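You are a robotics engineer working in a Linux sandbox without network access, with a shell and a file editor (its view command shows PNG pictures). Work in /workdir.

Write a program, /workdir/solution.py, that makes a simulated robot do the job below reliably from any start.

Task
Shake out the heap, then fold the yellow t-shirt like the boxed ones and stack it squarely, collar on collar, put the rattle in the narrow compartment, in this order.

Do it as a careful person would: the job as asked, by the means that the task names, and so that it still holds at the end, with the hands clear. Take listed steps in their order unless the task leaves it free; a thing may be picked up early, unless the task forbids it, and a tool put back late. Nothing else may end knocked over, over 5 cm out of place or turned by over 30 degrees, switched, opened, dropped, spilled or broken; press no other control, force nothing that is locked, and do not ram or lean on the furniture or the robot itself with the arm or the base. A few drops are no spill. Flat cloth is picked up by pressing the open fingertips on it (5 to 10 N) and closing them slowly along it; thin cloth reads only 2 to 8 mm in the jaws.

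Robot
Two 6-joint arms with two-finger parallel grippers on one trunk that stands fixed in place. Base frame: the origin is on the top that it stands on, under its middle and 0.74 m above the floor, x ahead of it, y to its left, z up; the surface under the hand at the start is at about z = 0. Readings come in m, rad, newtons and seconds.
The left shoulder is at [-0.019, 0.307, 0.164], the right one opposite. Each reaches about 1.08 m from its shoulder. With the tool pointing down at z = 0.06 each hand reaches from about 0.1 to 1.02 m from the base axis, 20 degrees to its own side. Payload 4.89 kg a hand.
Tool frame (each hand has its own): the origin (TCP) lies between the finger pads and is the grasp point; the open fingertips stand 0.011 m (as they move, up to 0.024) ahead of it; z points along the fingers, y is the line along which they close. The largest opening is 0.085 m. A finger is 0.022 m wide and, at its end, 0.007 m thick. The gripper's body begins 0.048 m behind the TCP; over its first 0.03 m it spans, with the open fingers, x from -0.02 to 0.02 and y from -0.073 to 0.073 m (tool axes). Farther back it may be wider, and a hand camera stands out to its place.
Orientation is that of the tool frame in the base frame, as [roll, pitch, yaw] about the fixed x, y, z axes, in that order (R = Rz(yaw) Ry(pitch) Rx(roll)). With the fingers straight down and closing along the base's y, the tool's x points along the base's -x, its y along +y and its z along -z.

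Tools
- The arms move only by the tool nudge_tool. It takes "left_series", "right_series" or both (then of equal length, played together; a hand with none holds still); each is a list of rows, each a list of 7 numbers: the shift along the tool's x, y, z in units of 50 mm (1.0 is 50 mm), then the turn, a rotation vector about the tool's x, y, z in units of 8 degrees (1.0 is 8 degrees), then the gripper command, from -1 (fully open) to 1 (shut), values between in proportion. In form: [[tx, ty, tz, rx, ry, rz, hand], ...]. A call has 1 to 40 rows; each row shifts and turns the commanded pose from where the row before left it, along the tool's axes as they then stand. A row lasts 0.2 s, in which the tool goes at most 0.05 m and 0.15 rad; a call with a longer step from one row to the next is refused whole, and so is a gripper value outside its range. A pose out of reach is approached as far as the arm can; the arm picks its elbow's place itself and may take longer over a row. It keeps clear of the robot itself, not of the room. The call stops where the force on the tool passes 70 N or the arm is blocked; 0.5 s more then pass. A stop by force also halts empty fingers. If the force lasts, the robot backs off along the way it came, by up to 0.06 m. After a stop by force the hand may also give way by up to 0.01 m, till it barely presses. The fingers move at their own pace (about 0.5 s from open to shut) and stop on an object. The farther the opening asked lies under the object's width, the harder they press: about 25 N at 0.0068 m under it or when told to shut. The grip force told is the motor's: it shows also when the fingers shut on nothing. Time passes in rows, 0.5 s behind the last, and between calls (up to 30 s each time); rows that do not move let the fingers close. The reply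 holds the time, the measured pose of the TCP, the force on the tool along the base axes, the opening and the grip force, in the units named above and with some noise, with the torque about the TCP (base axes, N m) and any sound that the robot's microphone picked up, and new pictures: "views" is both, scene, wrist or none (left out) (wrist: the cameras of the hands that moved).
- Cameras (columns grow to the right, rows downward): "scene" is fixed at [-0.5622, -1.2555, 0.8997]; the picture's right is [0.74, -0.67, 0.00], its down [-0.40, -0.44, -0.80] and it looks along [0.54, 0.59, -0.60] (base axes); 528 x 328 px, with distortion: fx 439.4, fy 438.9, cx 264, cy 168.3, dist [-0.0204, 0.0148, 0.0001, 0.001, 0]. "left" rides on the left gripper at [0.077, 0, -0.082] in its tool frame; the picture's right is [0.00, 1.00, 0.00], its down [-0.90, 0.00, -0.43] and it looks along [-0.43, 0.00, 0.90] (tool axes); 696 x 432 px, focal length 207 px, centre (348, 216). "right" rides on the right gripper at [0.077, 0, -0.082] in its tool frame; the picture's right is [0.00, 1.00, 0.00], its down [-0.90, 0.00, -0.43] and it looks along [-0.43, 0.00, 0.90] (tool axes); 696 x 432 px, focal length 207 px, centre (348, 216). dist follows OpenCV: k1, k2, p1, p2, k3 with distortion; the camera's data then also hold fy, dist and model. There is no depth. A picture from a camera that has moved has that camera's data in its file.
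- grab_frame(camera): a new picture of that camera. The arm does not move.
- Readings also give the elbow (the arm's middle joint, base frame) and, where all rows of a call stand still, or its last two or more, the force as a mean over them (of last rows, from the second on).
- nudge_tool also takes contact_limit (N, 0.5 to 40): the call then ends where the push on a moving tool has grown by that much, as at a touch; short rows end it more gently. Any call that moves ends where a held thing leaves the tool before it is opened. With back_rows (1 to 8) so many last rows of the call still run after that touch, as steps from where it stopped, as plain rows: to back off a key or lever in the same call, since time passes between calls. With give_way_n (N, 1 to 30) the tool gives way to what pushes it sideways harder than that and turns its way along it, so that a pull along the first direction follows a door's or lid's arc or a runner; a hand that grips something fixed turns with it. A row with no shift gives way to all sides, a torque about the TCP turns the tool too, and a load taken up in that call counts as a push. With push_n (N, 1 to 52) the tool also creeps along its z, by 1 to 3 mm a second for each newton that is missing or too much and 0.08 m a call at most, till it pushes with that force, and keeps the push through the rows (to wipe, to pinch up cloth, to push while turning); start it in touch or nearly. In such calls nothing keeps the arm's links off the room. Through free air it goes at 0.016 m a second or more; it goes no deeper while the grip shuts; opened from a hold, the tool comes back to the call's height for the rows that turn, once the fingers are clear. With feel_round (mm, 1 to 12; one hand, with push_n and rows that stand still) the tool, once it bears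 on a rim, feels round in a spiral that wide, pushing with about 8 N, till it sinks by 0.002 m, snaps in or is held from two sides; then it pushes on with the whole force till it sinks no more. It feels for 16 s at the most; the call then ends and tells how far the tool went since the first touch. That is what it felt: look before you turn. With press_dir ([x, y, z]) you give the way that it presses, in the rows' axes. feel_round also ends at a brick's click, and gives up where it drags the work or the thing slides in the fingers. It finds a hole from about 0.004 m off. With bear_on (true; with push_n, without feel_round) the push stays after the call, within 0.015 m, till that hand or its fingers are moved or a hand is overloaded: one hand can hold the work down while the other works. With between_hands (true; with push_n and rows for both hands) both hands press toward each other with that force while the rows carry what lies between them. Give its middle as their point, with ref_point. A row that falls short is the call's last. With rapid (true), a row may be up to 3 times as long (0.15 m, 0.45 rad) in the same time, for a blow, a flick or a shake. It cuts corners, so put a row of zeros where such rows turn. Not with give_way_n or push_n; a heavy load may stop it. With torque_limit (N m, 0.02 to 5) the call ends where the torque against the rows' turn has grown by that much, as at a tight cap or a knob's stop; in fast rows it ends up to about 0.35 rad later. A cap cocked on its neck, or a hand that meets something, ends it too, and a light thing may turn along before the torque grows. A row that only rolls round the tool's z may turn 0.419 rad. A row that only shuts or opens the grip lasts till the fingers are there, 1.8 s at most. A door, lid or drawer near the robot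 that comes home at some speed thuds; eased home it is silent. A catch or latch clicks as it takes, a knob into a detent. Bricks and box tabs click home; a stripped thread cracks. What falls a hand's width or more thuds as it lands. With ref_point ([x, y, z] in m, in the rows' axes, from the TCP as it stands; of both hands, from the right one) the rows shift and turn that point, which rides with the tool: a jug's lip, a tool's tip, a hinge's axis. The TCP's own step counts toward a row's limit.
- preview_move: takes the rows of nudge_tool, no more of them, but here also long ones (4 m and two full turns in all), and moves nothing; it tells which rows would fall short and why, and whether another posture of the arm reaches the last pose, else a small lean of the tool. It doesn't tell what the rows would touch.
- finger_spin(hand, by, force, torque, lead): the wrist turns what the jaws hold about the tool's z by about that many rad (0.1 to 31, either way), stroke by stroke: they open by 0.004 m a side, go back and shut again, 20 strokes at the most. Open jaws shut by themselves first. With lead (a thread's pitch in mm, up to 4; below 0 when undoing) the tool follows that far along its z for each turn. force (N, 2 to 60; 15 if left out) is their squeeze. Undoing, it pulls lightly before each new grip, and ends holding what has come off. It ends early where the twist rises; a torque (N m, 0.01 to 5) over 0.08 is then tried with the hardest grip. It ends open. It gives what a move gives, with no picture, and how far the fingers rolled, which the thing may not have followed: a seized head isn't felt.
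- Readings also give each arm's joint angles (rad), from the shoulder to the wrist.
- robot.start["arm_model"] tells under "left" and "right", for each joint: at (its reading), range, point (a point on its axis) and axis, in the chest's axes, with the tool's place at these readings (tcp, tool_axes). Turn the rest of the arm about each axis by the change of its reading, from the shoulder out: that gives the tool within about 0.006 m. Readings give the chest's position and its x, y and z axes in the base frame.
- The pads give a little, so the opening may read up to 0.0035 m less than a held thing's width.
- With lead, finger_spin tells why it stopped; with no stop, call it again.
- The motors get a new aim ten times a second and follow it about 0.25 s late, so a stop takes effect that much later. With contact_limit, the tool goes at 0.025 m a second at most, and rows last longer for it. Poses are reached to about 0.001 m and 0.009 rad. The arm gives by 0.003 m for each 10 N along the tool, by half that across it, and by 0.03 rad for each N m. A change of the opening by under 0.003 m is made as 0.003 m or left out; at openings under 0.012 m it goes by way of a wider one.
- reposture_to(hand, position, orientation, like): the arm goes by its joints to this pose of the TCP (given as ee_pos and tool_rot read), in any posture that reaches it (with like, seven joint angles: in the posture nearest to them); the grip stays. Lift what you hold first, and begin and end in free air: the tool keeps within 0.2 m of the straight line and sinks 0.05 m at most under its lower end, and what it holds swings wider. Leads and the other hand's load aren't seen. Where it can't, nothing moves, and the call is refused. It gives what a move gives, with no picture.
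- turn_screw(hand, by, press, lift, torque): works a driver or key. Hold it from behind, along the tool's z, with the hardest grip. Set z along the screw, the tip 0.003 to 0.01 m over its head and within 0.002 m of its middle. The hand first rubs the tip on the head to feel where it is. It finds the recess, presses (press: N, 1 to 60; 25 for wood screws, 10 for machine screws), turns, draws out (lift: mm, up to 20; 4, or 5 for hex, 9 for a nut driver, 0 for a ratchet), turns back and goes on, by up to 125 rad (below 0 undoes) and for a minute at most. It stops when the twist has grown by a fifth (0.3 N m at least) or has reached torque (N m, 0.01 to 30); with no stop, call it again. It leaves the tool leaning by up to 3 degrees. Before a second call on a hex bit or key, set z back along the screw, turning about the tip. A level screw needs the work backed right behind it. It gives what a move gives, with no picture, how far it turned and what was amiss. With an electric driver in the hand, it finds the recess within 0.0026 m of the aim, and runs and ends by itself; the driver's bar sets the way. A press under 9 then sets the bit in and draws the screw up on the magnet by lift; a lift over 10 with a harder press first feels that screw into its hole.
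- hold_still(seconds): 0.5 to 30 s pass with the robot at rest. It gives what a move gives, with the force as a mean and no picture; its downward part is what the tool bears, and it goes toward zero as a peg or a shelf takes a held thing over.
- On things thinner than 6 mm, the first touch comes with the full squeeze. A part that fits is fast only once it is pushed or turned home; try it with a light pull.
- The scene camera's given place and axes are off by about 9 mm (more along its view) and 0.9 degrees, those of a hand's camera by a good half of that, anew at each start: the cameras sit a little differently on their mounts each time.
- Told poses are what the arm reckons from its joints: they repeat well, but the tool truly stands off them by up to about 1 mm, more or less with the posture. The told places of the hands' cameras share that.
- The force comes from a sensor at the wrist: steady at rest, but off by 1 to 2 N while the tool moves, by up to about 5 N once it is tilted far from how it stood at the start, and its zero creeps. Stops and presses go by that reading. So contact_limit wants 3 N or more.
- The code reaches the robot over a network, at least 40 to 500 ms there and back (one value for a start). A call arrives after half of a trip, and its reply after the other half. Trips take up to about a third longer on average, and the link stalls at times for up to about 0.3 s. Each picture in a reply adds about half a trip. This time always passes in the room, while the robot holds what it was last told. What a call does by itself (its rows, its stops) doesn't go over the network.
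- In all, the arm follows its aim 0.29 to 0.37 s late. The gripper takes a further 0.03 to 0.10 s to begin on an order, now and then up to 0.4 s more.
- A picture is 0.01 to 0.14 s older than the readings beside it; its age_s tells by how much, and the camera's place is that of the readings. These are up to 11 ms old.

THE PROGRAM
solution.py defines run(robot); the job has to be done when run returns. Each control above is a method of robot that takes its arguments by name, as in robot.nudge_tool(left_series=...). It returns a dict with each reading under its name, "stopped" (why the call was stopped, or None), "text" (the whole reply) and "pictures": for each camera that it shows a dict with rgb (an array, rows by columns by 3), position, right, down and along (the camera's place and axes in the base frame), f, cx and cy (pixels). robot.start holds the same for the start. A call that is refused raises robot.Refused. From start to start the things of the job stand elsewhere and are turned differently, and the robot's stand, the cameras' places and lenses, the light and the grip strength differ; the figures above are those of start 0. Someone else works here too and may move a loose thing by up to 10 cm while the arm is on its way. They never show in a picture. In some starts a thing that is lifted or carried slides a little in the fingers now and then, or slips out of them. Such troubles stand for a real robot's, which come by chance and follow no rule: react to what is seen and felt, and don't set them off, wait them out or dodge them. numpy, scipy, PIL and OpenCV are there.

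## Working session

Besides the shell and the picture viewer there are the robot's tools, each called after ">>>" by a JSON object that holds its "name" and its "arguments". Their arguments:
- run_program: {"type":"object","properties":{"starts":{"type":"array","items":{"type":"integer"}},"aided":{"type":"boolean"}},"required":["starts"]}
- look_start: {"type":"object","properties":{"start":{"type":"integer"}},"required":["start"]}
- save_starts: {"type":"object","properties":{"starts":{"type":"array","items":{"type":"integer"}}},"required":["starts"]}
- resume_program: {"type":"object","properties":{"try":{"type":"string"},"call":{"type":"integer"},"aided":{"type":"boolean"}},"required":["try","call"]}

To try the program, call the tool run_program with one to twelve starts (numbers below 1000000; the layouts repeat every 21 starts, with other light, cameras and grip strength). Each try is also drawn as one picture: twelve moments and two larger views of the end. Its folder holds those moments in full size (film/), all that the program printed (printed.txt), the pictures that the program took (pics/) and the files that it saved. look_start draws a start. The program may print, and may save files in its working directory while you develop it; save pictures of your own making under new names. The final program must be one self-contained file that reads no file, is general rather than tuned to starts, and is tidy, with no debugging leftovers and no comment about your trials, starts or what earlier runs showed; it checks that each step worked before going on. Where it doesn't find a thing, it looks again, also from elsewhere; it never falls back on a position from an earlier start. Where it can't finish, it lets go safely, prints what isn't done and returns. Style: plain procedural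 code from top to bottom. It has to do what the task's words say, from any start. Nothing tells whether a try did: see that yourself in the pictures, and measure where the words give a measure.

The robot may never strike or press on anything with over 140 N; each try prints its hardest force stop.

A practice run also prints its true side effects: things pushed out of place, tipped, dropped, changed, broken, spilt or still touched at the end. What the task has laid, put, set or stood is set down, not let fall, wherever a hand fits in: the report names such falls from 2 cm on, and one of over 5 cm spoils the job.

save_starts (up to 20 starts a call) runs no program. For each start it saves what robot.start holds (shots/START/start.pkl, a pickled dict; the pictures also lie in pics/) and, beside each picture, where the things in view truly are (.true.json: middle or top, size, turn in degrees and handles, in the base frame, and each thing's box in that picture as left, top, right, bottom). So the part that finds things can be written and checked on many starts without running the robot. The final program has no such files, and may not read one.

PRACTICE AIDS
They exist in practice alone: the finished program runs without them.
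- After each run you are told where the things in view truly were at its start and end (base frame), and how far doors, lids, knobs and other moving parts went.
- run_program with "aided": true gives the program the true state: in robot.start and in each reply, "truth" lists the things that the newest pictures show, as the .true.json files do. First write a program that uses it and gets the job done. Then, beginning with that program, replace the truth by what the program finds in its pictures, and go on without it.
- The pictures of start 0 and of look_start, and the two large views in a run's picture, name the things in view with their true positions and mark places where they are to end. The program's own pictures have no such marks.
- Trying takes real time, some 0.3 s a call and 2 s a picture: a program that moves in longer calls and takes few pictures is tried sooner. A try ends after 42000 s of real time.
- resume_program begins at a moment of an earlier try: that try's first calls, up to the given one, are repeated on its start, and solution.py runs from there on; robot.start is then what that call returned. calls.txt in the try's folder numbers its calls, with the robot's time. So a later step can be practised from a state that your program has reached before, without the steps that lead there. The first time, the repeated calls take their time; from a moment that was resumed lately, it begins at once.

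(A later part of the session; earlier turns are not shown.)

```bash
cd /workdir; wc -l src/*.py; cat src/a_base.py
```

```text
  319 src/a_base.py
  419 src/b_see.py
  550 src/c_do.py
  128 src/d_rattle.py
   29 src/e_run.py
 1445 total
"""Shake out the yellow t-shirt, fold it like the boxed ones, stack it on them, then put the rattle away.

A hand's pose is (x, y, z of the shut fingertips, yaw, lean toward x, lean toward y, opening): metres and degrees.
At yaw 0 the fingers close along y and the camera is on the robot's side.
"""
import re
import time
from itertools import product

import cv2
import numpy as np
from scipy.ndimage import gaussian_filter1d
from scipy.optimize import least_squares
from scipy.spatial import cKDTree
from scipy.spatial.transform import Rotation

HANDS = ("left", "right")
SIDE = {"left": 1, "right": -1}
JOINTS = [0, 1, 3, 4, 5, 6]
UPRIGHT = np.diag([-1.0, 1.0, -1.0])
TIP = 0.024                                  # the shut fingertips stand this far ahead of the TCP
WIDE = 0.085                                 # the largest opening
MIDDLE = -0.04                               # y of the stretch of table that both hands reach well
SIDE_WALL, SHELF_DEPTH, SHELF_HEIGHT = 0.58, 0.235, 0.675
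PIXEL = 0.0015                               # grain of the views from above
S = {}                                       # the robot, and what is known of it and of the room


class Trouble(Exception):
    """A step did not go as planned."""


class Blocked(Trouble):
    """There is no clear way to do a step; nothing has moved."""


# ---------------------------------------------------------------- geometry

def unit(v):
    return np.asarray(v, float) / (np.linalg.norm(v) + 1e-12)


def heading(v):
    return float(np.degrees(np.arctan2(v[1], v[0])))


def along(degrees):
    return np.array([np.cos(np.radians(degrees)), np.sin(np.radians(degrees))])


def across(v):
    return np.array([-v[1], v[0]])


def wrap(angle, period=360.0):
    return (angle + period / 2) % period - period / 2


def turn(vector):
    return cv2.Rodrigues(np.asarray(vector, float))[0]


def turn_vector(matrix):
    return cv2.Rodrigues(matrix)[0].ravel()


def leaning(lean):
    return turn(np.radians([lean[1], -lean[0], 0]))


def tool_frame(pose):
    """The TCP and the tool's axes at a pose."""
    axes = leaning(pose[4:6]) @ turn([0, 0, np.radians(pose[3])]) @ UPRIGHT
    return pose[:3] - TIP * axes[:, 2], axes


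def attitude(axes, near):
    """The yaw, within half a turn of a given one, and the lean that give these axes of the tool."""
    lean = unit(axes[:2, 2]) * np.degrees(np.arccos(np.clip(-axes[2, 2], -1, 1)))
    return near + wrap(heading((leaning(lean).T @ axes @ UPRIGHT)[:, 0]) - near), lean


def at(xy=None, z=None, yaw=None, lean=None, grip=None, pace=0.047):
    """A waypoint: what is left out stays as it is; pace is the longest step of a row on the way to it."""
    point = np.full(8, np.nan)
    for where, value in ((slice(0, 2), xy), (2, z), (3, yaw), (slice(4, 6), lean), (6, grip), (7, pace)):
        if value is not None:
            point[where] = value
    return point


def chain(*stages):
    """Joins stages, each {hand: waypoints}, into one path; a hand with fewer waypoints waits."""
    path = {hand: [] for hand in HANDS if any(hand in stage for stage in stages)}
    for stage in stages:
        length = max(len(points) for points in stage.values())
        for hand in path:
            points = list(stage.get(hand, []))
            path[hand] += points + [at()] * (length - len(points))
    return path


def row_poses(path, spin=8.0):
    """The pose of each hand after every row of a path."""
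    path = chain(path)
    now = {hand: S["pose"][hand] for hand in path}
    rows = {hand: [] for hand in path}
    for points in zip(*path.values()):
        goal, count = {}, 1
        for hand, point in zip(path, points):
            goal[hand] = np.where(np.isnan(point[:7]), now[hand], point[:7])
            change = goal[hand] - now[hand]
            tilt = np.linalg.norm(change[4:6])
            shift = np.linalg.norm(change[:3]) + TIP * np.radians(tilt)
            count = max(count, int(np.ceil(max(shift / point[7], np.hypot(change[3], tilt) / spin) - 1e-6)))
        for hand in path:
            rows[hand] += [now[hand] + (goal[hand] - now[hand]) * (i + 1) / count for i in range(count)]
        now = goal
    return rows


# ---------------------------------------------------------------- the arms and the room they need

def arm_at(hand, angles):
    """The joints' points and axes, the TCP and the tool's axes at these joint angles."""
    model = S["model"][hand]
    rotation, shift, points, axes = np.eye(3), S["chest"], [], []
    for j in JOINTS:
        points.append(rotation @ model["point"][j] + shift)
        axes.append(unit(rotation @ model["axis"][j]))
        step = turn(axes[-1] * (angles[j] - model["at"][j]))
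        rotation, shift = step @ rotation, step @ (shift - points[-1]) + points[-1]
    return np.array(points), np.array(axes), rotation @ model["tcp"] + shift, rotation @ np.array(model["tool_axes"]).T


def angles_for(hand, angles, pose):
    """The joint angles for a pose, found from nearby ones; None if it is out of reach or right over the arm's foot."""
    angles, (goal, goal_axes) = angles.copy(), tool_frame(pose)
    low, high = np.array(S["model"][hand]["range"])[JOINTS].T
    for _ in range(25):
        points, axes, tcp, tool = arm_at(hand, angles)
        error = np.r_[goal - tcp, turn_vector(goal_axes @ tool.T)]
        if np.abs(error).max() < 1e-3:
            in_range = np.all((angles[JOINTS] > low + 0.03) & (angles[JOINTS] < high - 0.03))
            return angles if in_range and np.linalg.norm((points[3] - points[0])[:2]) > 0.1 else None
        jacobian = np.vstack([np.cross(axes, tcp - points).T, axes.T])
        step = jacobian.T @ np.linalg.solve(jacobian @ jacobian.T + 1e-5 * np.eye(6), error)
        angles[JOINTS] += step * min(1, 0.4 / np.abs(step).max())
    return None


def arm_balls(hand, angles):
    """The arm's links as balls (x, y, z, radius): six for the foot and upper arm, and last, six for the hand."""
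    joint, _, tcp, tool = arm_at(hand, angles)
    offset, wrist = unit(joint[4] - joint[3]), unit(joint[5] - joint[4])
    elbow = joint[2] + offset * ((joint[3] - joint[2]) @ offset)
    balls = [(np.r_[joint[0][:2], 0.10], 0.08), (np.r_[joint[0][:2], 0.16], 0.08), (joint[1], 0.085)]
    balls += [(joint[1] + (joint[2] - joint[1]) * part, 0.06) for part in (0.25, 0.5, 0.75)]
    balls += [(joint[2], 0.08), (elbow, 0.065), (joint[3] - offset * 0.015, 0.055),
              ((joint[3] + joint[4]) / 2, 0.045), (joint[4] - wrist * 0.015, 0.055)]
    balls += [(elbow + (joint[3] - elbow) * part, 0.048) for part in (0.2, 0.4, 0.6, 0.8)]
    balls += [(tcp + tool @ place, radius) for place, radius in (
        ((0, 0, -0.255), 0.055), ((0, 0, -0.19), 0.045), ((0, 0, -0.13), 0.045),
        ((0.085, 0, -0.10), 0.028), ((0, 0.04, -0.07), 0.031), ((0, -0.04, -0.07), 0.031))]
    return np.array([(*centre, radius) for centre, radius in balls])


def gap_between(these, those):
    return float((np.linalg.norm(these[:, None, :3] - those[:, :3], axis=2) - these[:, None, 3] - those[:, 3]).min())


def room_gap(balls):
    """How far the balls keep from the walls, the shelf, the table and the robot's post."""
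    x, y, z, radius = balls.T
    shelf = np.hypot(np.maximum(S["wall"] - SHELF_DEPTH - x, 0), np.maximum(SHELF_HEIGHT - z, 0))
    post = np.hypot(x + 0.3 * np.maximum(z - 0.1, 0), y) - 0.025
    bracket = np.linalg.norm(np.maximum(np.abs(balls[:, :3] - (0.01, 0, 0.08)) - (0.07, 0.03, 0.015), 0), axis=1)
    return float((np.min([S["wall"] - x, SIDE_WALL - y, shelf, post, bracket, z + 0.015], axis=0) - radius).min())


def clearance(path):
    """The least room that a path leaves around the arms; negative if it can't be followed."""
    rows, angles = row_poses(path), dict(S["angles"])
    balls = {hand: arm_balls(hand, angles[hand]) for hand in HANDS}
    least = 1.0
    for i in range(len(next(iter(rows.values()))))[::-2][::-1]:
        for hand in rows:
            angles[hand] = angles_for(hand, angles[hand], rows[hand][i])
            if angles[hand] is None:
                return -1.0
            balls[hand] = arm_balls(hand, angles[hand])
            least = min(least, room_gap(balls[hand]), gap_between(balls[hand][:6], balls[hand][-6:]) - 0.01)
        least = min(least, gap_between(balls["left"], balls["right"]) - 0.01)
        if least < 0:
            break
    return least


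# ---------------------------------------------------------------- moving

def note(reply):
    for hand in HANDS:
        S["tool"][hand] = (np.array(reply[hand + "_ee_pos"], float),
                           Rotation.from_euler("xyz", reply[hand + "_tool_rot"]).as_matrix())
        S["angles"][hand] = np.array(reply[hand + "_joint angles"], float)
        S["force"][hand] = np.array(reply[hand + "_force"], float)
        S["width"][hand] = reply[hand + "_width"]
        S["squeeze"][hand] = reply[hand + "_finger_force"]


def measured_pose(hand):
    (tcp, axes), asked = S["tool"][hand], S["pose"][hand]
    yaw, lean = attitude(axes, asked[3])
    return np.r_[tcp + TIP * axes[:, 2], yaw, lean, asked[6]]


def begin(robot):
    S.update(robot=robot, model=robot.start["arm_model"], chest=np.array(robot.start["chest position"], float),
             tool={}, angles={}, force={}, width={}, squeeze={}, pose={}, marks={hand: [] for hand in HANDS})
    note(robot.start)
    S["wall"] = max([0.68] + [arm_balls(hand, S["angles"][hand])[:, 0].max() + 0.07 for hand in HANDS])
    for hand in HANDS:
        S["pose"][hand] = np.r_[np.zeros(6), S["width"][hand]]
        S["pose"][hand] = measured_pose(hand)


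def series(hand, poses):
    """Rows for nudge_tool. A hand that presses on something stands off the pose it was last told."""
    place, axes = tool_frame(S["pose"][hand]) if np.linalg.norm(S["force"][hand]) > 2.5 else S["tool"][hand]
    rows = []
    for pose in poses:
        next_place, next_axes = tool_frame(pose)
        rows.append(np.r_[axes.T @ (next_place - place) / 0.05, turn_vector(axes.T @ next_axes) / np.radians(8),
                          np.clip(1 - 2 * pose[6] / WIDE, -1, 1)].tolist())
        place, axes = next_place, next_axes
    return rows


def move(path, **options):
    """Follows a path. Tells whether it ended early at a touch that was asked for; any other stop is Trouble."""
    rows = row_poses(path, 22.0 if options.get("rapid") else 7.8)
    while any(rows.values()):
        part = {hand: poses[:40] for hand, poses in rows.items()}
        try:
            reply = S["robot"].nudge_tool(views="none", **options,
                                          **{hand + "_series": series(hand, part[hand]) for hand in part})
        except S["robot"].Refused as refusal:
            raise Trouble("a move was refused: %s" % refusal)
        note(reply)
        S["pose"].update({hand: poses[-1] for hand, poses in part.items()})
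        astray = any(np.linalg.norm(measured_pose(hand)[:3] - S["pose"][hand][:3]) > 0.02 for hand in part)
        if not reply["stopped"] and not astray:
            rows = {hand: poses[40:] for hand, poses in rows.items()}
            continue
        found = re.search(r"row (\d+)(?: \((left|right) hand\))?.*left the tool", reply["stopped"] or "")
        row = min(int(found[1]), len(next(iter(part.values())))) if found else 0
        S["pose"].update({hand: poses[row - 1] for hand, poses in part.items()})
        harmless = found and all(S["pose"][hand][6] > 0.012 for hand in part if found[2] in (hand, None))
        for hand in part:
            S["pose"][hand] = measured_pose(hand)
            if S["squeeze"][hand] < 3:
                S["pose"][hand][6] = S["width"][hand]
        if harmless:
            rows = row_poses({hand: [np.r_[pose, 0.047] for pose in poses[row:]] for hand, poses in rows.items()}, 7.9)
        elif "contact_limit" in options and reply["stopped"]:
            return True
        else:
            raise Trouble("a move ended early: %s" % (reply["stopped"] or "it fell short"))
    return False


def in_reach(path):
    """Whether the robot itself finds that it can follow a path."""
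    rows = row_poses(path)
    every = 1 + len(next(iter(rows.values()))) // 40
    try:
        reply = S["robot"].preview_move(**{hand + "_series": series(hand, rows[hand][::-every][::-1]) for hand in rows})
    except S["robot"].Refused:
        return False
    return "fall short" not in reply["text"]


REST = {"left": at((0.42, 0.36), 0.20, -10, (0, 0), WIDE), "right": at((0.42, -0.44), 0.20, 10, (0, 0), WIDE)}


def routes(goals):
    """Ways through free air to the goals, the shortest first; a hand without a goal goes to rest."""
    goals = {**REST, **goals}
    up = {hand: [at(z=np.clip(S["pose"][hand][2], 0.13, 0.33))] for hand in HANDS}
    over = {hand: [np.r_[goal[:2], np.clip(goal[2], 0.13, 0.33), goal[3:]]] for hand, goal in goals.items()}
    down = {hand: [goal] for hand, goal in goals.items()}
    yield chain(up, over, down)
    for first, second in (HANDS, HANDS[::-1]):
        yield chain(up, {first: over[first]}, {second: over[second]}, down)
    out = {hand: [at((max(S["pose"][hand][0], 0.36), S["pose"][hand][1]))] for hand in HANDS}
    inward = {hand: [at((max(goal[0], 0.36), goal[1]), over[hand][0][2], goal[3])] for hand, goal in goals.items()}
    yield chain(up, out, inward, over, down)
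    yield chain(up, out, {hand: [REST[hand]] for hand in HANDS}, inward, over, down)


def route(goals, then=None):
    """A clear way to the goals that also leaves the path behind it clear, with the room it leaves; or None."""
    best = None
    for way in routes(goals):
        room = clearance(chain(way, then) if then else way)
        if room > 0.002 and (best is None or room > best[1]):
            best = (way, room)
        if room > 0.012:
            break
    return best


def travel(goals):
    found = route(goals)
    if found is None:
        raise Blocked("no clear way for the hands")
    move(found[0])
```

```bash
cd /workdir; cat src/b_see.py
```

```text
# ---------------------------------------------------------------- pictures

def project(picture, points):
    ray = np.asarray(points, float) - picture["position"]
    depth = np.maximum(ray @ picture["along"], 1e-3)
    return np.stack([picture["cx"] + picture["f"] * (ray @ picture["right"]) / depth,
                     picture["cy"] + picture["f"] * (ray @ picture["down"]) / depth], -1)


def remounted(picture, error):
    """The picture with its camera shifted and turned by an error of the mount, given in the camera's axes."""
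    axes = np.array([picture["right"], picture["down"], picture["along"]], float)
    right, down, ahead = turn(error[3:]).T @ axes
    return {**picture, "position": picture["position"] + error[:3] @ axes, "right": right, "down": down, "along": ahead}


def expected_marks(picture, hand):
    """Where the open fingers should show: the columns of their inner corners, then the rows of their tips."""
    tcp, axes = S["tool"][hand]
    corners = np.array([(x, side * WIDE / 2, 0.010) for x in (-0.011, 0.009) for side in (-1, 1)])
    pixels = project(picture, tcp + corners @ axes.T)
    return np.r_[pixels[:2, 0], pixels[2:, 1]]


def finger_marks(rgb, expected):
    """Where the open fingers do show, or None if they don't stand out."""
    marks = np.zeros(4)
    for i, inward in enumerate((1, -1)):
        column, row = int(expected[i]) - 55, int(expected[i + 2]) - 45
        patch = rgb[row:row + 105, column:column + 110].max(2).astype(np.float32)[:, ::inward]
        patch = cv2.resize(patch, None, fx=4, fy=4, interpolation=cv2.INTER_LINEAR)
        dark, light = np.percentile(patch, 3), np.median(patch[:, -100:])
        finger = largest_part(patch < dark + 0.4 * (light - dark))
        if light < 1.6 * dark or not finger.any():
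            return None
        top = np.flatnonzero(finger.any(1))[0]
        inner = np.flatnonzero(finger[top:top + 140].any(0))[-1] + 1
        marks[i], marks[i + 2] = column + 55 + inward * (inner / 4 - 55), row + top / 4
    return marks if abs(marks[2] - marks[3]) < 4 and np.abs(marks - expected).max() < 32 else None


def take_picture(hand):
    """A picture from an open hand. The fingers in it tell how the camera truly sits on its mount."""
    picture = dict(S["robot"].grab_frame(camera=hand)["pictures"][hand])
    marks = finger_marks(picture["rgb"], expected_marks(picture, hand))
    if marks is not None:
        S["marks"][hand].append(marks)
    if S["marks"][hand]:
        seen, spread = np.median(S["marks"][hand], axis=0), np.repeat([0.004, 0.006], 3)
        error = least_squares(lambda e: np.r_[2 * (expected_marks(remounted(picture, e * spread), hand) - seen), e],
                              np.zeros(6), diff_step=1e-3).x
        picture = remounted(picture, error * spread)
    left, right, _, tip = expected_marks(picture, hand)
    row, column = np.indices(picture["rgb"].shape[:2])
    outside = np.maximum(np.maximum(left - column, column - right) - 25, 0)
    free = (row < tip - 5 + 0.55 * outside) | ((column > left + 5) & (column < right - 5) & (row < tip + 85))
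    free = cv2.distanceTransform(np.pad(free, 1).astype(np.uint8), cv2.DIST_L2, 3)[1:-1, 1:-1]
    picture.update(free=np.clip((free - 1) / 15, 0, 1), cx=picture["cx"] - 0.5, cy=picture["cy"] - 0.5)
    return picture


def look_from(poses):
    travel(poses)
    return [take_picture(hand) for hand in poses]


def from_above(picture, image, area, z):
    """An image as it would show from straight above on the level z: rows run along x, columns along y."""
    x, y = np.meshgrid(np.arange(area[0], area[2], PIXEL), np.arange(area[1], area[3], PIXEL), indexing="ij")
    pixels = project(picture, np.stack([x, y, np.full_like(x, z)], -1)).clip(-10, 5000).astype(np.float32)
    return cv2.remap(image.astype(np.float32), pixels[..., 0], pixels[..., 1], cv2.INTER_LINEAR)


def blend(pictures, images, area, z):
    """One view from above out of several; the camera that stands nearest over a place counts most."""
    total, weights = 0, 0
    x, y = np.meshgrid(np.arange(area[0], area[2], PIXEL), np.arange(area[1], area[3], PIXEL), indexing="ij")
    for picture, image in zip(pictures, images):
        off = np.hypot(x - picture["position"][0], y - picture["position"][1])
        weight = from_above(picture, picture["free"], area, z) * np.exp(-np.minimum(off, 0.8) / 0.04)
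        total, weights = total + from_above(picture, image, area, z) * weight, weights + weight
    return total / (weights + 1e-20), weights > 1e-12


def log_colours(picture, blur=0.7):
    return np.moveaxis(np.log(cv2.GaussianBlur(picture["rgb"].astype(np.float32), (0, 0), blur) + 6), 2, 0)


def largest_part(mask):
    count, labels, stats, _ = cv2.connectedComponentsWithStats(mask.astype(np.uint8))
    return labels == 1 + stats[1:, 4].argmax() if count > 1 else np.zeros(mask.shape, bool)


def opened(mask, size):
    return cv2.morphologyEx(mask.astype(np.uint8), cv2.MORPH_OPEN, np.ones((size, size), np.uint8)) > 0


def places(mask, area):
    return np.argwhere(mask) * PIXEL + area[:2]


def resample(points, step=0.003):
    """Even steps round a closed line, counterclockwise, and the outward normal at each."""
    if np.sum(points[:, 0] * np.roll(points[:, 1], -1) - points[:, 1] * np.roll(points[:, 0], -1)) < 0:
        points = points[::-1]
    closed = np.vstack([points, points[:1]])
    length = np.r_[0, np.cumsum(np.linalg.norm(np.diff(closed, axis=0), axis=1))]
    points = np.stack([np.interp(np.arange(0, length[-1], step), length, closed[:, k]) for k in (0, 1)], 1)
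    tangent = np.roll(points, -1, 0) - np.roll(points, 1, 0)
    return points, np.c_[tangent[:, 1], -tangent[:, 0]] / (np.linalg.norm(tangent, axis=1, keepdims=True) + 1e-9)


def shape_of(mask, area):
    """The largest patch of a mask, holes filled: its mask, the points inside it, its outline and normals."""
    contours = cv2.findContours(largest_part(mask).astype(np.uint8), cv2.RETR_EXTERNAL, cv2.CHAIN_APPROX_NONE)[0]
    if not contours or len(contours[0]) < 20:
        return None
    filled = cv2.drawContours(np.zeros(mask.shape, np.uint8), contours, 0, 1, -1) > 0
    line, normals = resample(gaussian_filter1d(contours[0][:, 0, ::-1] * PIXEL + area[:2], 1.2, axis=0, mode="wrap"))
    return {"mask": filled, "area": area, "inside": places(filled, area)[::7], "size": filled.sum() * PIXEL ** 2,
            "outline": line + normals * PIXEL / 2, "normals": normals}


def covers(shape, points):
    index = np.round((np.asarray(points) - shape["area"][:2]) / PIXEL).astype(int)
    index = np.clip(index, 0, np.array(shape["mask"].shape) - 1)
    return shape["mask"][index[..., 0], index[..., 1]]


def find_wall(picture):
    """The x at which the table meets the wall ahead: the sharpest straight drop in the wood's colour."""
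    area = (0.58, -0.40, 0.86, 0.40)
    red, green, blue = log_colours(picture)
    warmth = from_above(picture, red - blue + 0.5 * green, area, 0.0)
    seen = from_above(picture, picture["free"], area, 0.0) > 0.5
    drop = np.ma.masked_array(warmth[:-4] - warmth[4:], ~(seen[:-4] & seen[4:]))
    drop = np.where(drop.count(1) > 60, np.ma.median(drop, axis=1).filled(0), 0)
    sharp = drop - gaussian_filter1d(drop, 8)
    return area[0] + (sharp.argmax() + 2) * PIXEL if sharp.max() > 0.02 else None


def yellowness(picture):
    """About 0 on the table and 1 on the yellow cloth, whatever the light and the camera's cast."""
    red, green, blue = log_colours(picture)
    lit = (red > np.log(45)) & (picture["free"] > 0)
    tint = 2 * green - red - blue
    tint = tint - np.percentile(tint[lit & (red > np.median(red[lit]))], 35)
    core = largest_part(opened((tint > 0.35) & lit & (red > green), 3))
    return np.where(lit, tint / (np.median(tint[core]) if core.sum() > 100 else 0.5), 0).clip(-1, 1.2)


def find_cloth(pictures, z=0.005):
    """The yellow cloth as seen from above, or None; "whole" tells that all of its rim was in view."""
    area = (-0.10, -1.0, S["wall"] - 0.004, 0.56)
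    yellow, seen = blend(pictures, [yellowness(picture) for picture in pictures], area, z)
    cloth = shape_of(opened(yellow > 0.55, 3), area)
    if cloth is None or cloth["size"] < 0.008:
        return None
    cloth["whole"] = seen[cv2.dilate(cloth["mask"].astype(np.uint8), np.ones((7, 7), np.uint8)) > 0].all()
    colours = [log_colours(picture) for picture in pictures]
    redness = blend(pictures, [red - green for red, green, _ in colours], area, z)[0]
    redness = redness - np.median(redness[cloth["mask"]])
    inner = cv2.erode(cloth["mask"].astype(np.uint8), np.ones((7, 7), np.uint8)) > 0
    bays = cv2.morphologyEx(cloth["mask"].astype(np.uint8), cv2.MORPH_CLOSE, np.ones((41, 41), np.uint8)) > 0
    cloth["print"] = places(opened((inner & (redness > 0.2)) | (bays & (redness > 0.5)), 2), area)
    return cloth


# ---------------------------------------------------------------- reading the shirt

# Half of a flat t-shirt's outline: u runs from the collar to the hem, v to the side; with each stretch's name and weight.
PATTERN = [(0.012, 0.0, "collar", 3), (0.009, 0.030, "collar", 3), (0.0, 0.050, "collar", 3),
           (0.011, 0.058, "shoulder", 2), (0.044, 0.133, "sleeve", 1.5), (0.075, 0.190, "sleeve", 1.5),
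           (0.120, 0.245, "cuff", 1.5), (0.196, 0.187, "cuff", 1.5), (0.176, 0.153, "side", 0.7),
           (0.430, 0.154, "hem", 0.7), (0.430, 0.0, "hem", 0.7)]
LENGTH, HALF_WIDTH = PATTERN[-2][:2]
PRINT_AT = 0.145    # u of the print on the chest


def pattern():
    """The whole outline in even steps, with the normal, name and weight of each point."""
    half = np.array([corner[:2] for corner in PATTERN])
    points, normals = resample(np.vstack([half, half[-2:0:-1] * (1, -1)]))
    fine = np.vstack([np.linspace(a, b, 50, endpoint=False) for a, b in zip(half, half[1:])])
    stretch = cKDTree(fine).query(np.c_[points[:, 0], np.abs(points[:, 1])])[1] // 50
    return points, normals, np.array([PATTERN[i][2] for i in stretch]), np.array([PATTERN[i][3] for i in stretch])


def on_shirt(shirt, u, v):
    return shirt["origin"] + np.multiply.outer(u, shirt["axis"]) + np.multiply.outer(v, across(shirt["axis"]))


def in_shirt(shirt, points):
    return (np.asarray(points) - shirt["origin"]) @ np.c_[shirt["axis"], across(shirt["axis"])]


def settle_pattern(cloth, shirt, points, normals, weights):
    """Slides the pattern onto the stretches of the outline near it; tells how well each of its points matches."""
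    tree = cKDTree(np.c_[cloth["outline"], 0.012 * cloth["normals"]])
    for reach in (0.010, 0.008, 0.006, 0.005, 0.005, 0.004, 0.004, 0.004):
        here = on_shirt(shirt, *points.T)
        facing = on_shirt(shirt, *normals.T) - shirt["origin"]
        distance, nearest = tree.query(np.c_[here, 0.012 * facing])
        normal = cloth["normals"][nearest]
        gap = np.sum((cloth["outline"][nearest] - here) * normal, 1)
        weight = np.sqrt(weights) * np.exp(-0.25 * (distance / (reach + 0.003)) ** 2)
        centre = np.average(here, axis=0, weights=weight + 1e-9)
        arms = np.c_[normal, np.sum(across((here - centre).T).T * normal, 1)] * weight[:, None]
        step = np.linalg.solve(arms.T @ arms + np.diag([0.3, 0.3, 0.003]), arms.T @ (gap * weight))
        swing = turn([0, 0, step[2]])[:2, :2]
        shirt = {"origin": centre + step[:2] + swing @ (shirt["origin"] - centre), "axis": swing @ shirt["axis"]}
    return shirt, np.exp(-0.5 * (distance / 0.008) ** 4)


def read_shirt(cloth):
    """Where the shirt's pattern fits the outline best, and how much of each of its stretches shows there."""
    points, normals, names, weights = pattern()
    rim, rim_normals = cloth["outline"], cloth["normals"]
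    low, guesses = rim.min(0) - 0.5, []
    for angle in range(0, 360, 4):
        axes = np.array([along(angle), across(along(angle))])
        i, j = np.nonzero(normals @ axes @ rim_normals.T > 0.96)
        cell = ((rim[j] - (points @ axes)[i] - low) / 0.006).astype(int).clip(0, 299)
        votes = np.bincount(cell @ (300, 1), weights[i], 90000).reshape(300, 300)
        votes = cv2.GaussianBlur(votes, (0, 0), 0.9)
        peak = np.unravel_index(votes.argmax(), votes.shape)
        guesses.append((votes[peak], {"origin": low + (np.array(peak) + 0.5) * 0.006, "axis": axes[0]}))
    best = None
    flat = cv2.fillPoly(np.zeros((300, 300), np.uint8), [np.int32((points[:, ::-1] + 0.5) / 0.004)], 1)
    flat = cv2.dilate(flat, np.ones((5, 5), np.uint8))
    for _, guess in sorted(guesses, key=lambda pair: -pair[0])[:24]:
        shirt, match = settle_pattern(cloth, guess, points, normals, weights)
        cell = ((in_shirt(shirt, cloth["inside"]) + 0.5) / 0.004).astype(int).clip(0, 299)
        shirt["astray"] = cloth["size"] * np.mean(flat[cell[:, 0], cell[:, 1]] == 0)
        shirt["score"] = 0.003 * match @ weights - 20 * shirt["astray"]
        shirt["shows"] = {name: [match[(names == name) & (points[:, 1] * side > 0)].mean() for side in (-1, 1)]
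                          for name in set(names)}
        if best is None or shirt["score"] > best["score"]:
            best = shirt
    best["front_up"] = len(cloth["print"]) * PIXEL ** 2 > 0.00005
    return best


def shoulders_show(cloth, shirt, least):
    shows = shirt["shows"]
    return min(shows["collar"]) > 0.3 and min(shows["shoulder"]) > least and shirt["score"] > 0.75 and cloth["size"] > 0.07


def flat_place(cloth, shirt):
    """The place of a shirt that lies open and flat, with its axis down the middle of the body; else None."""
    if cloth["size"] < 0.12 or not shoulders_show(cloth, shirt, 0.45):
        return None
    lower_body = cloth["inside"][in_shirt(shirt, cloth["inside"])[:, 0] > 0.25]
    shirt = {**shirt, "axis": unit(lower_body.mean(0) - shirt["origin"])}
    body = on_shirt(shirt, *np.meshgrid(np.linspace(0.07, LENGTH - 0.045, 20), np.linspace(-0.128, 0.128, 15)))
    u, v = in_shirt(shirt, cloth["outline"]).T
    sleeves = min(v[u < 0.22].max(), -v[u < 0.22].min()) > HALF_WIDTH + 0.015
    return shirt if covers(cloth, body).mean() > 0.99 and sleeves and u.min() > -0.012 else None


def find_hem(cloth):
    """A straight stretch of the outline between two corners that is as long as the hem, as a shirt's place; or None."""
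    rim, best = cloth["outline"], (0.006, None)
    for angle in range(0, 360, 2) if cloth["size"] > 0.066 else ():
        axis = along(angle)
        depth, v = (rim @ axis).max() - rim @ axis, rim @ across(axis)
        widths = [np.ptp(v[np.abs(depth - inside) < 0.004]) for inside in (0.022, 0.05, 0.08)]
        middle = (v[depth < 0.022].min() + v[depth < 0.022].max()) / 2
        line = (np.abs(v - middle) < HALF_WIDTH - 0.03) & (cloth["normals"] @ axis > 0.3) & (depth < 0.06)
        fits = line.sum() > 70 and 0.275 < widths[0] < 0.325 and 0.235 < min(widths) and max(widths) < 0.335
        if fits and np.std(depth[line]) < best[0]:
            origin = (np.median(rim[line] @ axis) - LENGTH) * axis + middle * across(axis)
            best = (np.std(depth[line]), {"origin": origin, "axis": axis, "width": widths[0]})
    return best[1]


def tip_of(cloth, point):
    """The place to pinch a tip of the outline, and the heading from it into the cloth."""
    distance = np.linalg.norm(cloth["inside"] - point, axis=1)
    place = cloth["inside"][distance < 0.037].mean(0)
    return place, heading(cloth["inside"][distance < 0.09].mean(0) - place)


def loose_ends(cloth):
    """The outline's tips, first those that stick out most and so have least of the cloth on them."""
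    crowd = cKDTree(cloth["inside"]).query_ball_point(cloth["outline"], 0.045, return_length=True)
    ends = []
    for point in cloth["outline"][np.argsort(crowd)]:
        if all(np.linalg.norm(point - end) > 0.06 for end in ends):
            ends.append(point)
    return ends[:6]


def far_ends(cloth):
    rim = cloth["outline"]
    apart = np.linalg.norm(rim[:, None] - rim[None], axis=2)
    return rim[list(np.unravel_index(apart.argmax(), apart.shape))]


def rectangle(shape, axis):
    """A folded shirt as a rectangle: origin in the middle of one end, axis about as given, length and width."""
    rim, normals = shape["outline"], shape["normals"]
    for _ in range(3):
        u, slopes = rim @ axis, []
        middle = np.abs(u - (u.min() + u.max()) / 2) < 0.36 * np.ptp(u)
        sides = [middle & (normals @ across(axis) * side > 0.8) for side in (-1, 1)]
        if min(side.sum() for side in sides) < 8:
            break
        slopes = [np.polyfit(u[side], rim[side] @ across(axis), 1)[0] for side in sides]
        axis = unit(axis + np.mean(slopes) * across(axis))
    u, v = rim @ axis, rim @ across(axis)
    low, high = [np.median(v[side]) for side in sides] if slopes else (v.min(), v.max())
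    end = np.median(np.sort(u)[-int(0.6 * (high - low) / 0.003):])
    return {"origin": u.min() * axis + (low + high) / 2 * across(axis), "axis": axis,
            "length": end - u.min(), "width": high - low}


def is_neat(cloth, pack, length, width):
    """Whether the outline is a full rectangle of about this size, but for the shoulders, with nothing sticking out."""
    u, v = in_shirt(pack, cloth["outline"]).T
    core = np.meshgrid(np.linspace(0.055, pack["length"] - 0.018, 12), np.linspace(-1, 1, 12) * (pack["width"] / 2 - 0.015))
    return (abs(pack["length"] - length) < 0.024 and abs(pack["width"] - width) < 0.02 and covers(cloth, on_shirt(pack, *core)).all()
            and np.abs(v).max() < pack["width"] / 2 + 0.014 and u.max() < pack["length"] + 0.014)


def faces_up(cloth, pack):
    """Whether the print shows where it does when the collar lies spread on top, in the middle."""
    if len(cloth["print"]) * PIXEL ** 2 < 0.001:
        return False
    u, v = in_shirt(pack, np.median(cloth["print"], axis=0))
    return abs(u - PRINT_AT) < 0.022 and abs(v) < 0.02


ROUNDING = 0.006    # the shaded rim of a boxed shirt, which does not show its colour


def find_pile(pictures):
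    """The top shirt in the box, as a rectangle whose origin is at the collar, with its height; or None."""
    area = (-0.10, -1.05, 0.60, -0.40)
    colours = [log_colours(picture) for picture in pictures]
    redness = [(red - green).clip(0, 0.9) * (red > np.log(35)) for red, green, _ in colours]
    rough = shape_of(opened(blend(pictures, redness, area, 0.045)[0] > 0.6, 5), area)
    if rough is None or rough["size"] < 0.02:
        return None
    area = (*(rough["outline"].min(0) - 0.03), *(rough["outline"].max(0) + 0.03))
    levels = np.arange(0.015, 0.09, 0.002)
    unlike = [np.std([from_above(*pair, area, z) > 0.55 for pair in zip(pictures, redness)], axis=0).sum() for z in levels]
    top = levels[np.argmin(gaussian_filter1d(unlike, 1))]
    shape = shape_of(opened(blend(pictures, redness, area, top)[0] > 0.5, 5), area)
    corners = cv2.boxPoints(cv2.minAreaRect(shape["outline"].astype(np.float32)))
    axis = unit(max(corners[1] - corners[0], corners[2] - corners[1], key=np.linalg.norm))
    u = shape["inside"] @ axis
    if np.sum(u < u.min() + 0.02) > np.sum(u > u.max() - 0.02):
        axis = -axis
    pile = rectangle(shape, axis)
    return {"origin": on_shirt(pile, -ROUNDING, 0.0), "axis": pile["axis"], "top": top + 0.01,
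            "length": pile["length"] + 2 * ROUNDING, "width": pile["width"] + 2 * ROUNDING}


# ---------------------------------------------------------------- the rattle and its compartment

BALL, BALLS_APART = 0.031, 0.078


def find_compartment(picture, pile):
    """The free floor of the narrow compartment behind the pile: its middle, long axis and length; or None."""
    seed = on_shirt(pile, pile["length"] + 0.062, 0.0)
    area = (*(seed - 0.2), *(seed + 0.2))
    red, green, blue = [from_above(picture, colour, area, 0.004) for colour in log_colours(picture)]
    near = np.abs(in_shirt({**pile, "origin": seed}, places(np.ones(red.shape, bool), area))).reshape(*red.shape, 2)
    sample = (near[..., 0] < 0.012) & (near[..., 1] < 0.07)
    off = [colour - np.median(colour[sample]) for colour in (red - blue, red - green, green)]
    floor = (np.abs(off[0]) < 0.16) & (np.abs(off[1]) < 0.1) & (off[2] > -0.7) & (near[..., 0] < 0.05)
    shape = shape_of(opened(floor & (from_above(picture, picture["free"], area, 0.004) > 0.2), 5), area)
    if shape is None:
        return None
    corners = cv2.boxPoints(cv2.minAreaRect(shape["outline"].astype(np.float32)))
    axis = unit(max(corners[1] - corners[0], corners[2] - corners[1], key=np.linalg.norm))
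    u, v = (places(shape["mask"], area) @ np.c_[axis, across(axis)]).T
    counts, edges = np.histogram(u, np.arange(u.min(), u.max() + 0.006, 0.006))
    free = edges[np.flatnonzero(largest_part(counts[None] > 0.75 * np.percentile(counts, 75)))] + 0.003
    middle = free.mean() * axis + v[(u > free[0]) & (u < free[-1])].mean() * across(axis)
    fits = 0.13 < np.ptp(free) < 0.3 and 0.04 < counts.max() * PIXEL ** 2 / 0.006 < 0.1
    return {"middle": middle, "axis": axis, "length": np.ptp(free)} if fits else None


def ball_rays(picture, mask):
    """The direction to each round patch of a mask, and how far a ball that looks so large would be."""
    disc = cv2.getStructuringElement(cv2.MORPH_ELLIPSE, (7, 7))
    patches = cv2.morphologyEx((mask & (picture["free"] > 0)).astype(np.uint8), cv2.MORPH_OPEN, disc)
    _, _, stats, centres = cv2.connectedComponentsWithStats(patches)
    rays = []
    for (_, _, width, height, size), (column, row) in zip(stats[1:], centres[1:]):
        ray = picture["along"] + ((column - picture["cx"]) * np.array(picture["right"])
                                  + (row - picture["cy"]) * np.array(picture["down"])) / picture["f"]
        if size > 30 and size > 0.5 * width * height and ray[2] < -0.2:
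            rays.append((unit(ray), picture["f"] * BALL * np.linalg.norm(ray) ** 1.5 / np.sqrt(size * 4 / np.pi)))
    return rays


def find_rattle(picture):
    """The rattle's middle (x, y, z) and long axis, from its red and its blue ball; or None."""
    red, green, blue = log_colours(picture)
    rosy, warm = [tint - np.median(tint[picture["free"] > 0]) for tint in (red + blue - 2 * green, red - green)]
    best = (0.85, None)
    for red_ray, red_range in ball_rays(picture, (rosy > 0.25) & (warm > 0.15) & (red > np.log(45))):
        for blue_ray, blue_range in ball_rays(picture, (warm < -0.25) & (green > np.log(35))):
            camera = np.array(picture["position"])
            drop = BALLS_APART / (np.linalg.norm(red_ray / red_ray[2] - blue_ray / blue_ray[2]) + 1e-6)
            z = camera[2] - drop
            if not -0.02 < z < 0.13:
                continue
            level = z if z > 0.055 else BALL / 2
            ends = [camera + ray * (level - camera[2]) / ray[2] for ray in (red_ray, blue_ray)]
            misfit = 10 * abs(z - level) + sum(abs(np.log(np.linalg.norm(end - camera) / far))
                                               for end, far in zip(ends, (red_range, blue_range)))
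            if misfit < best[0]:
                best = (misfit, {"middle": (ends[0] + ends[1]) / 2, "axis": unit((ends[1] - ends[0])[:2])})
    return best[1]
```

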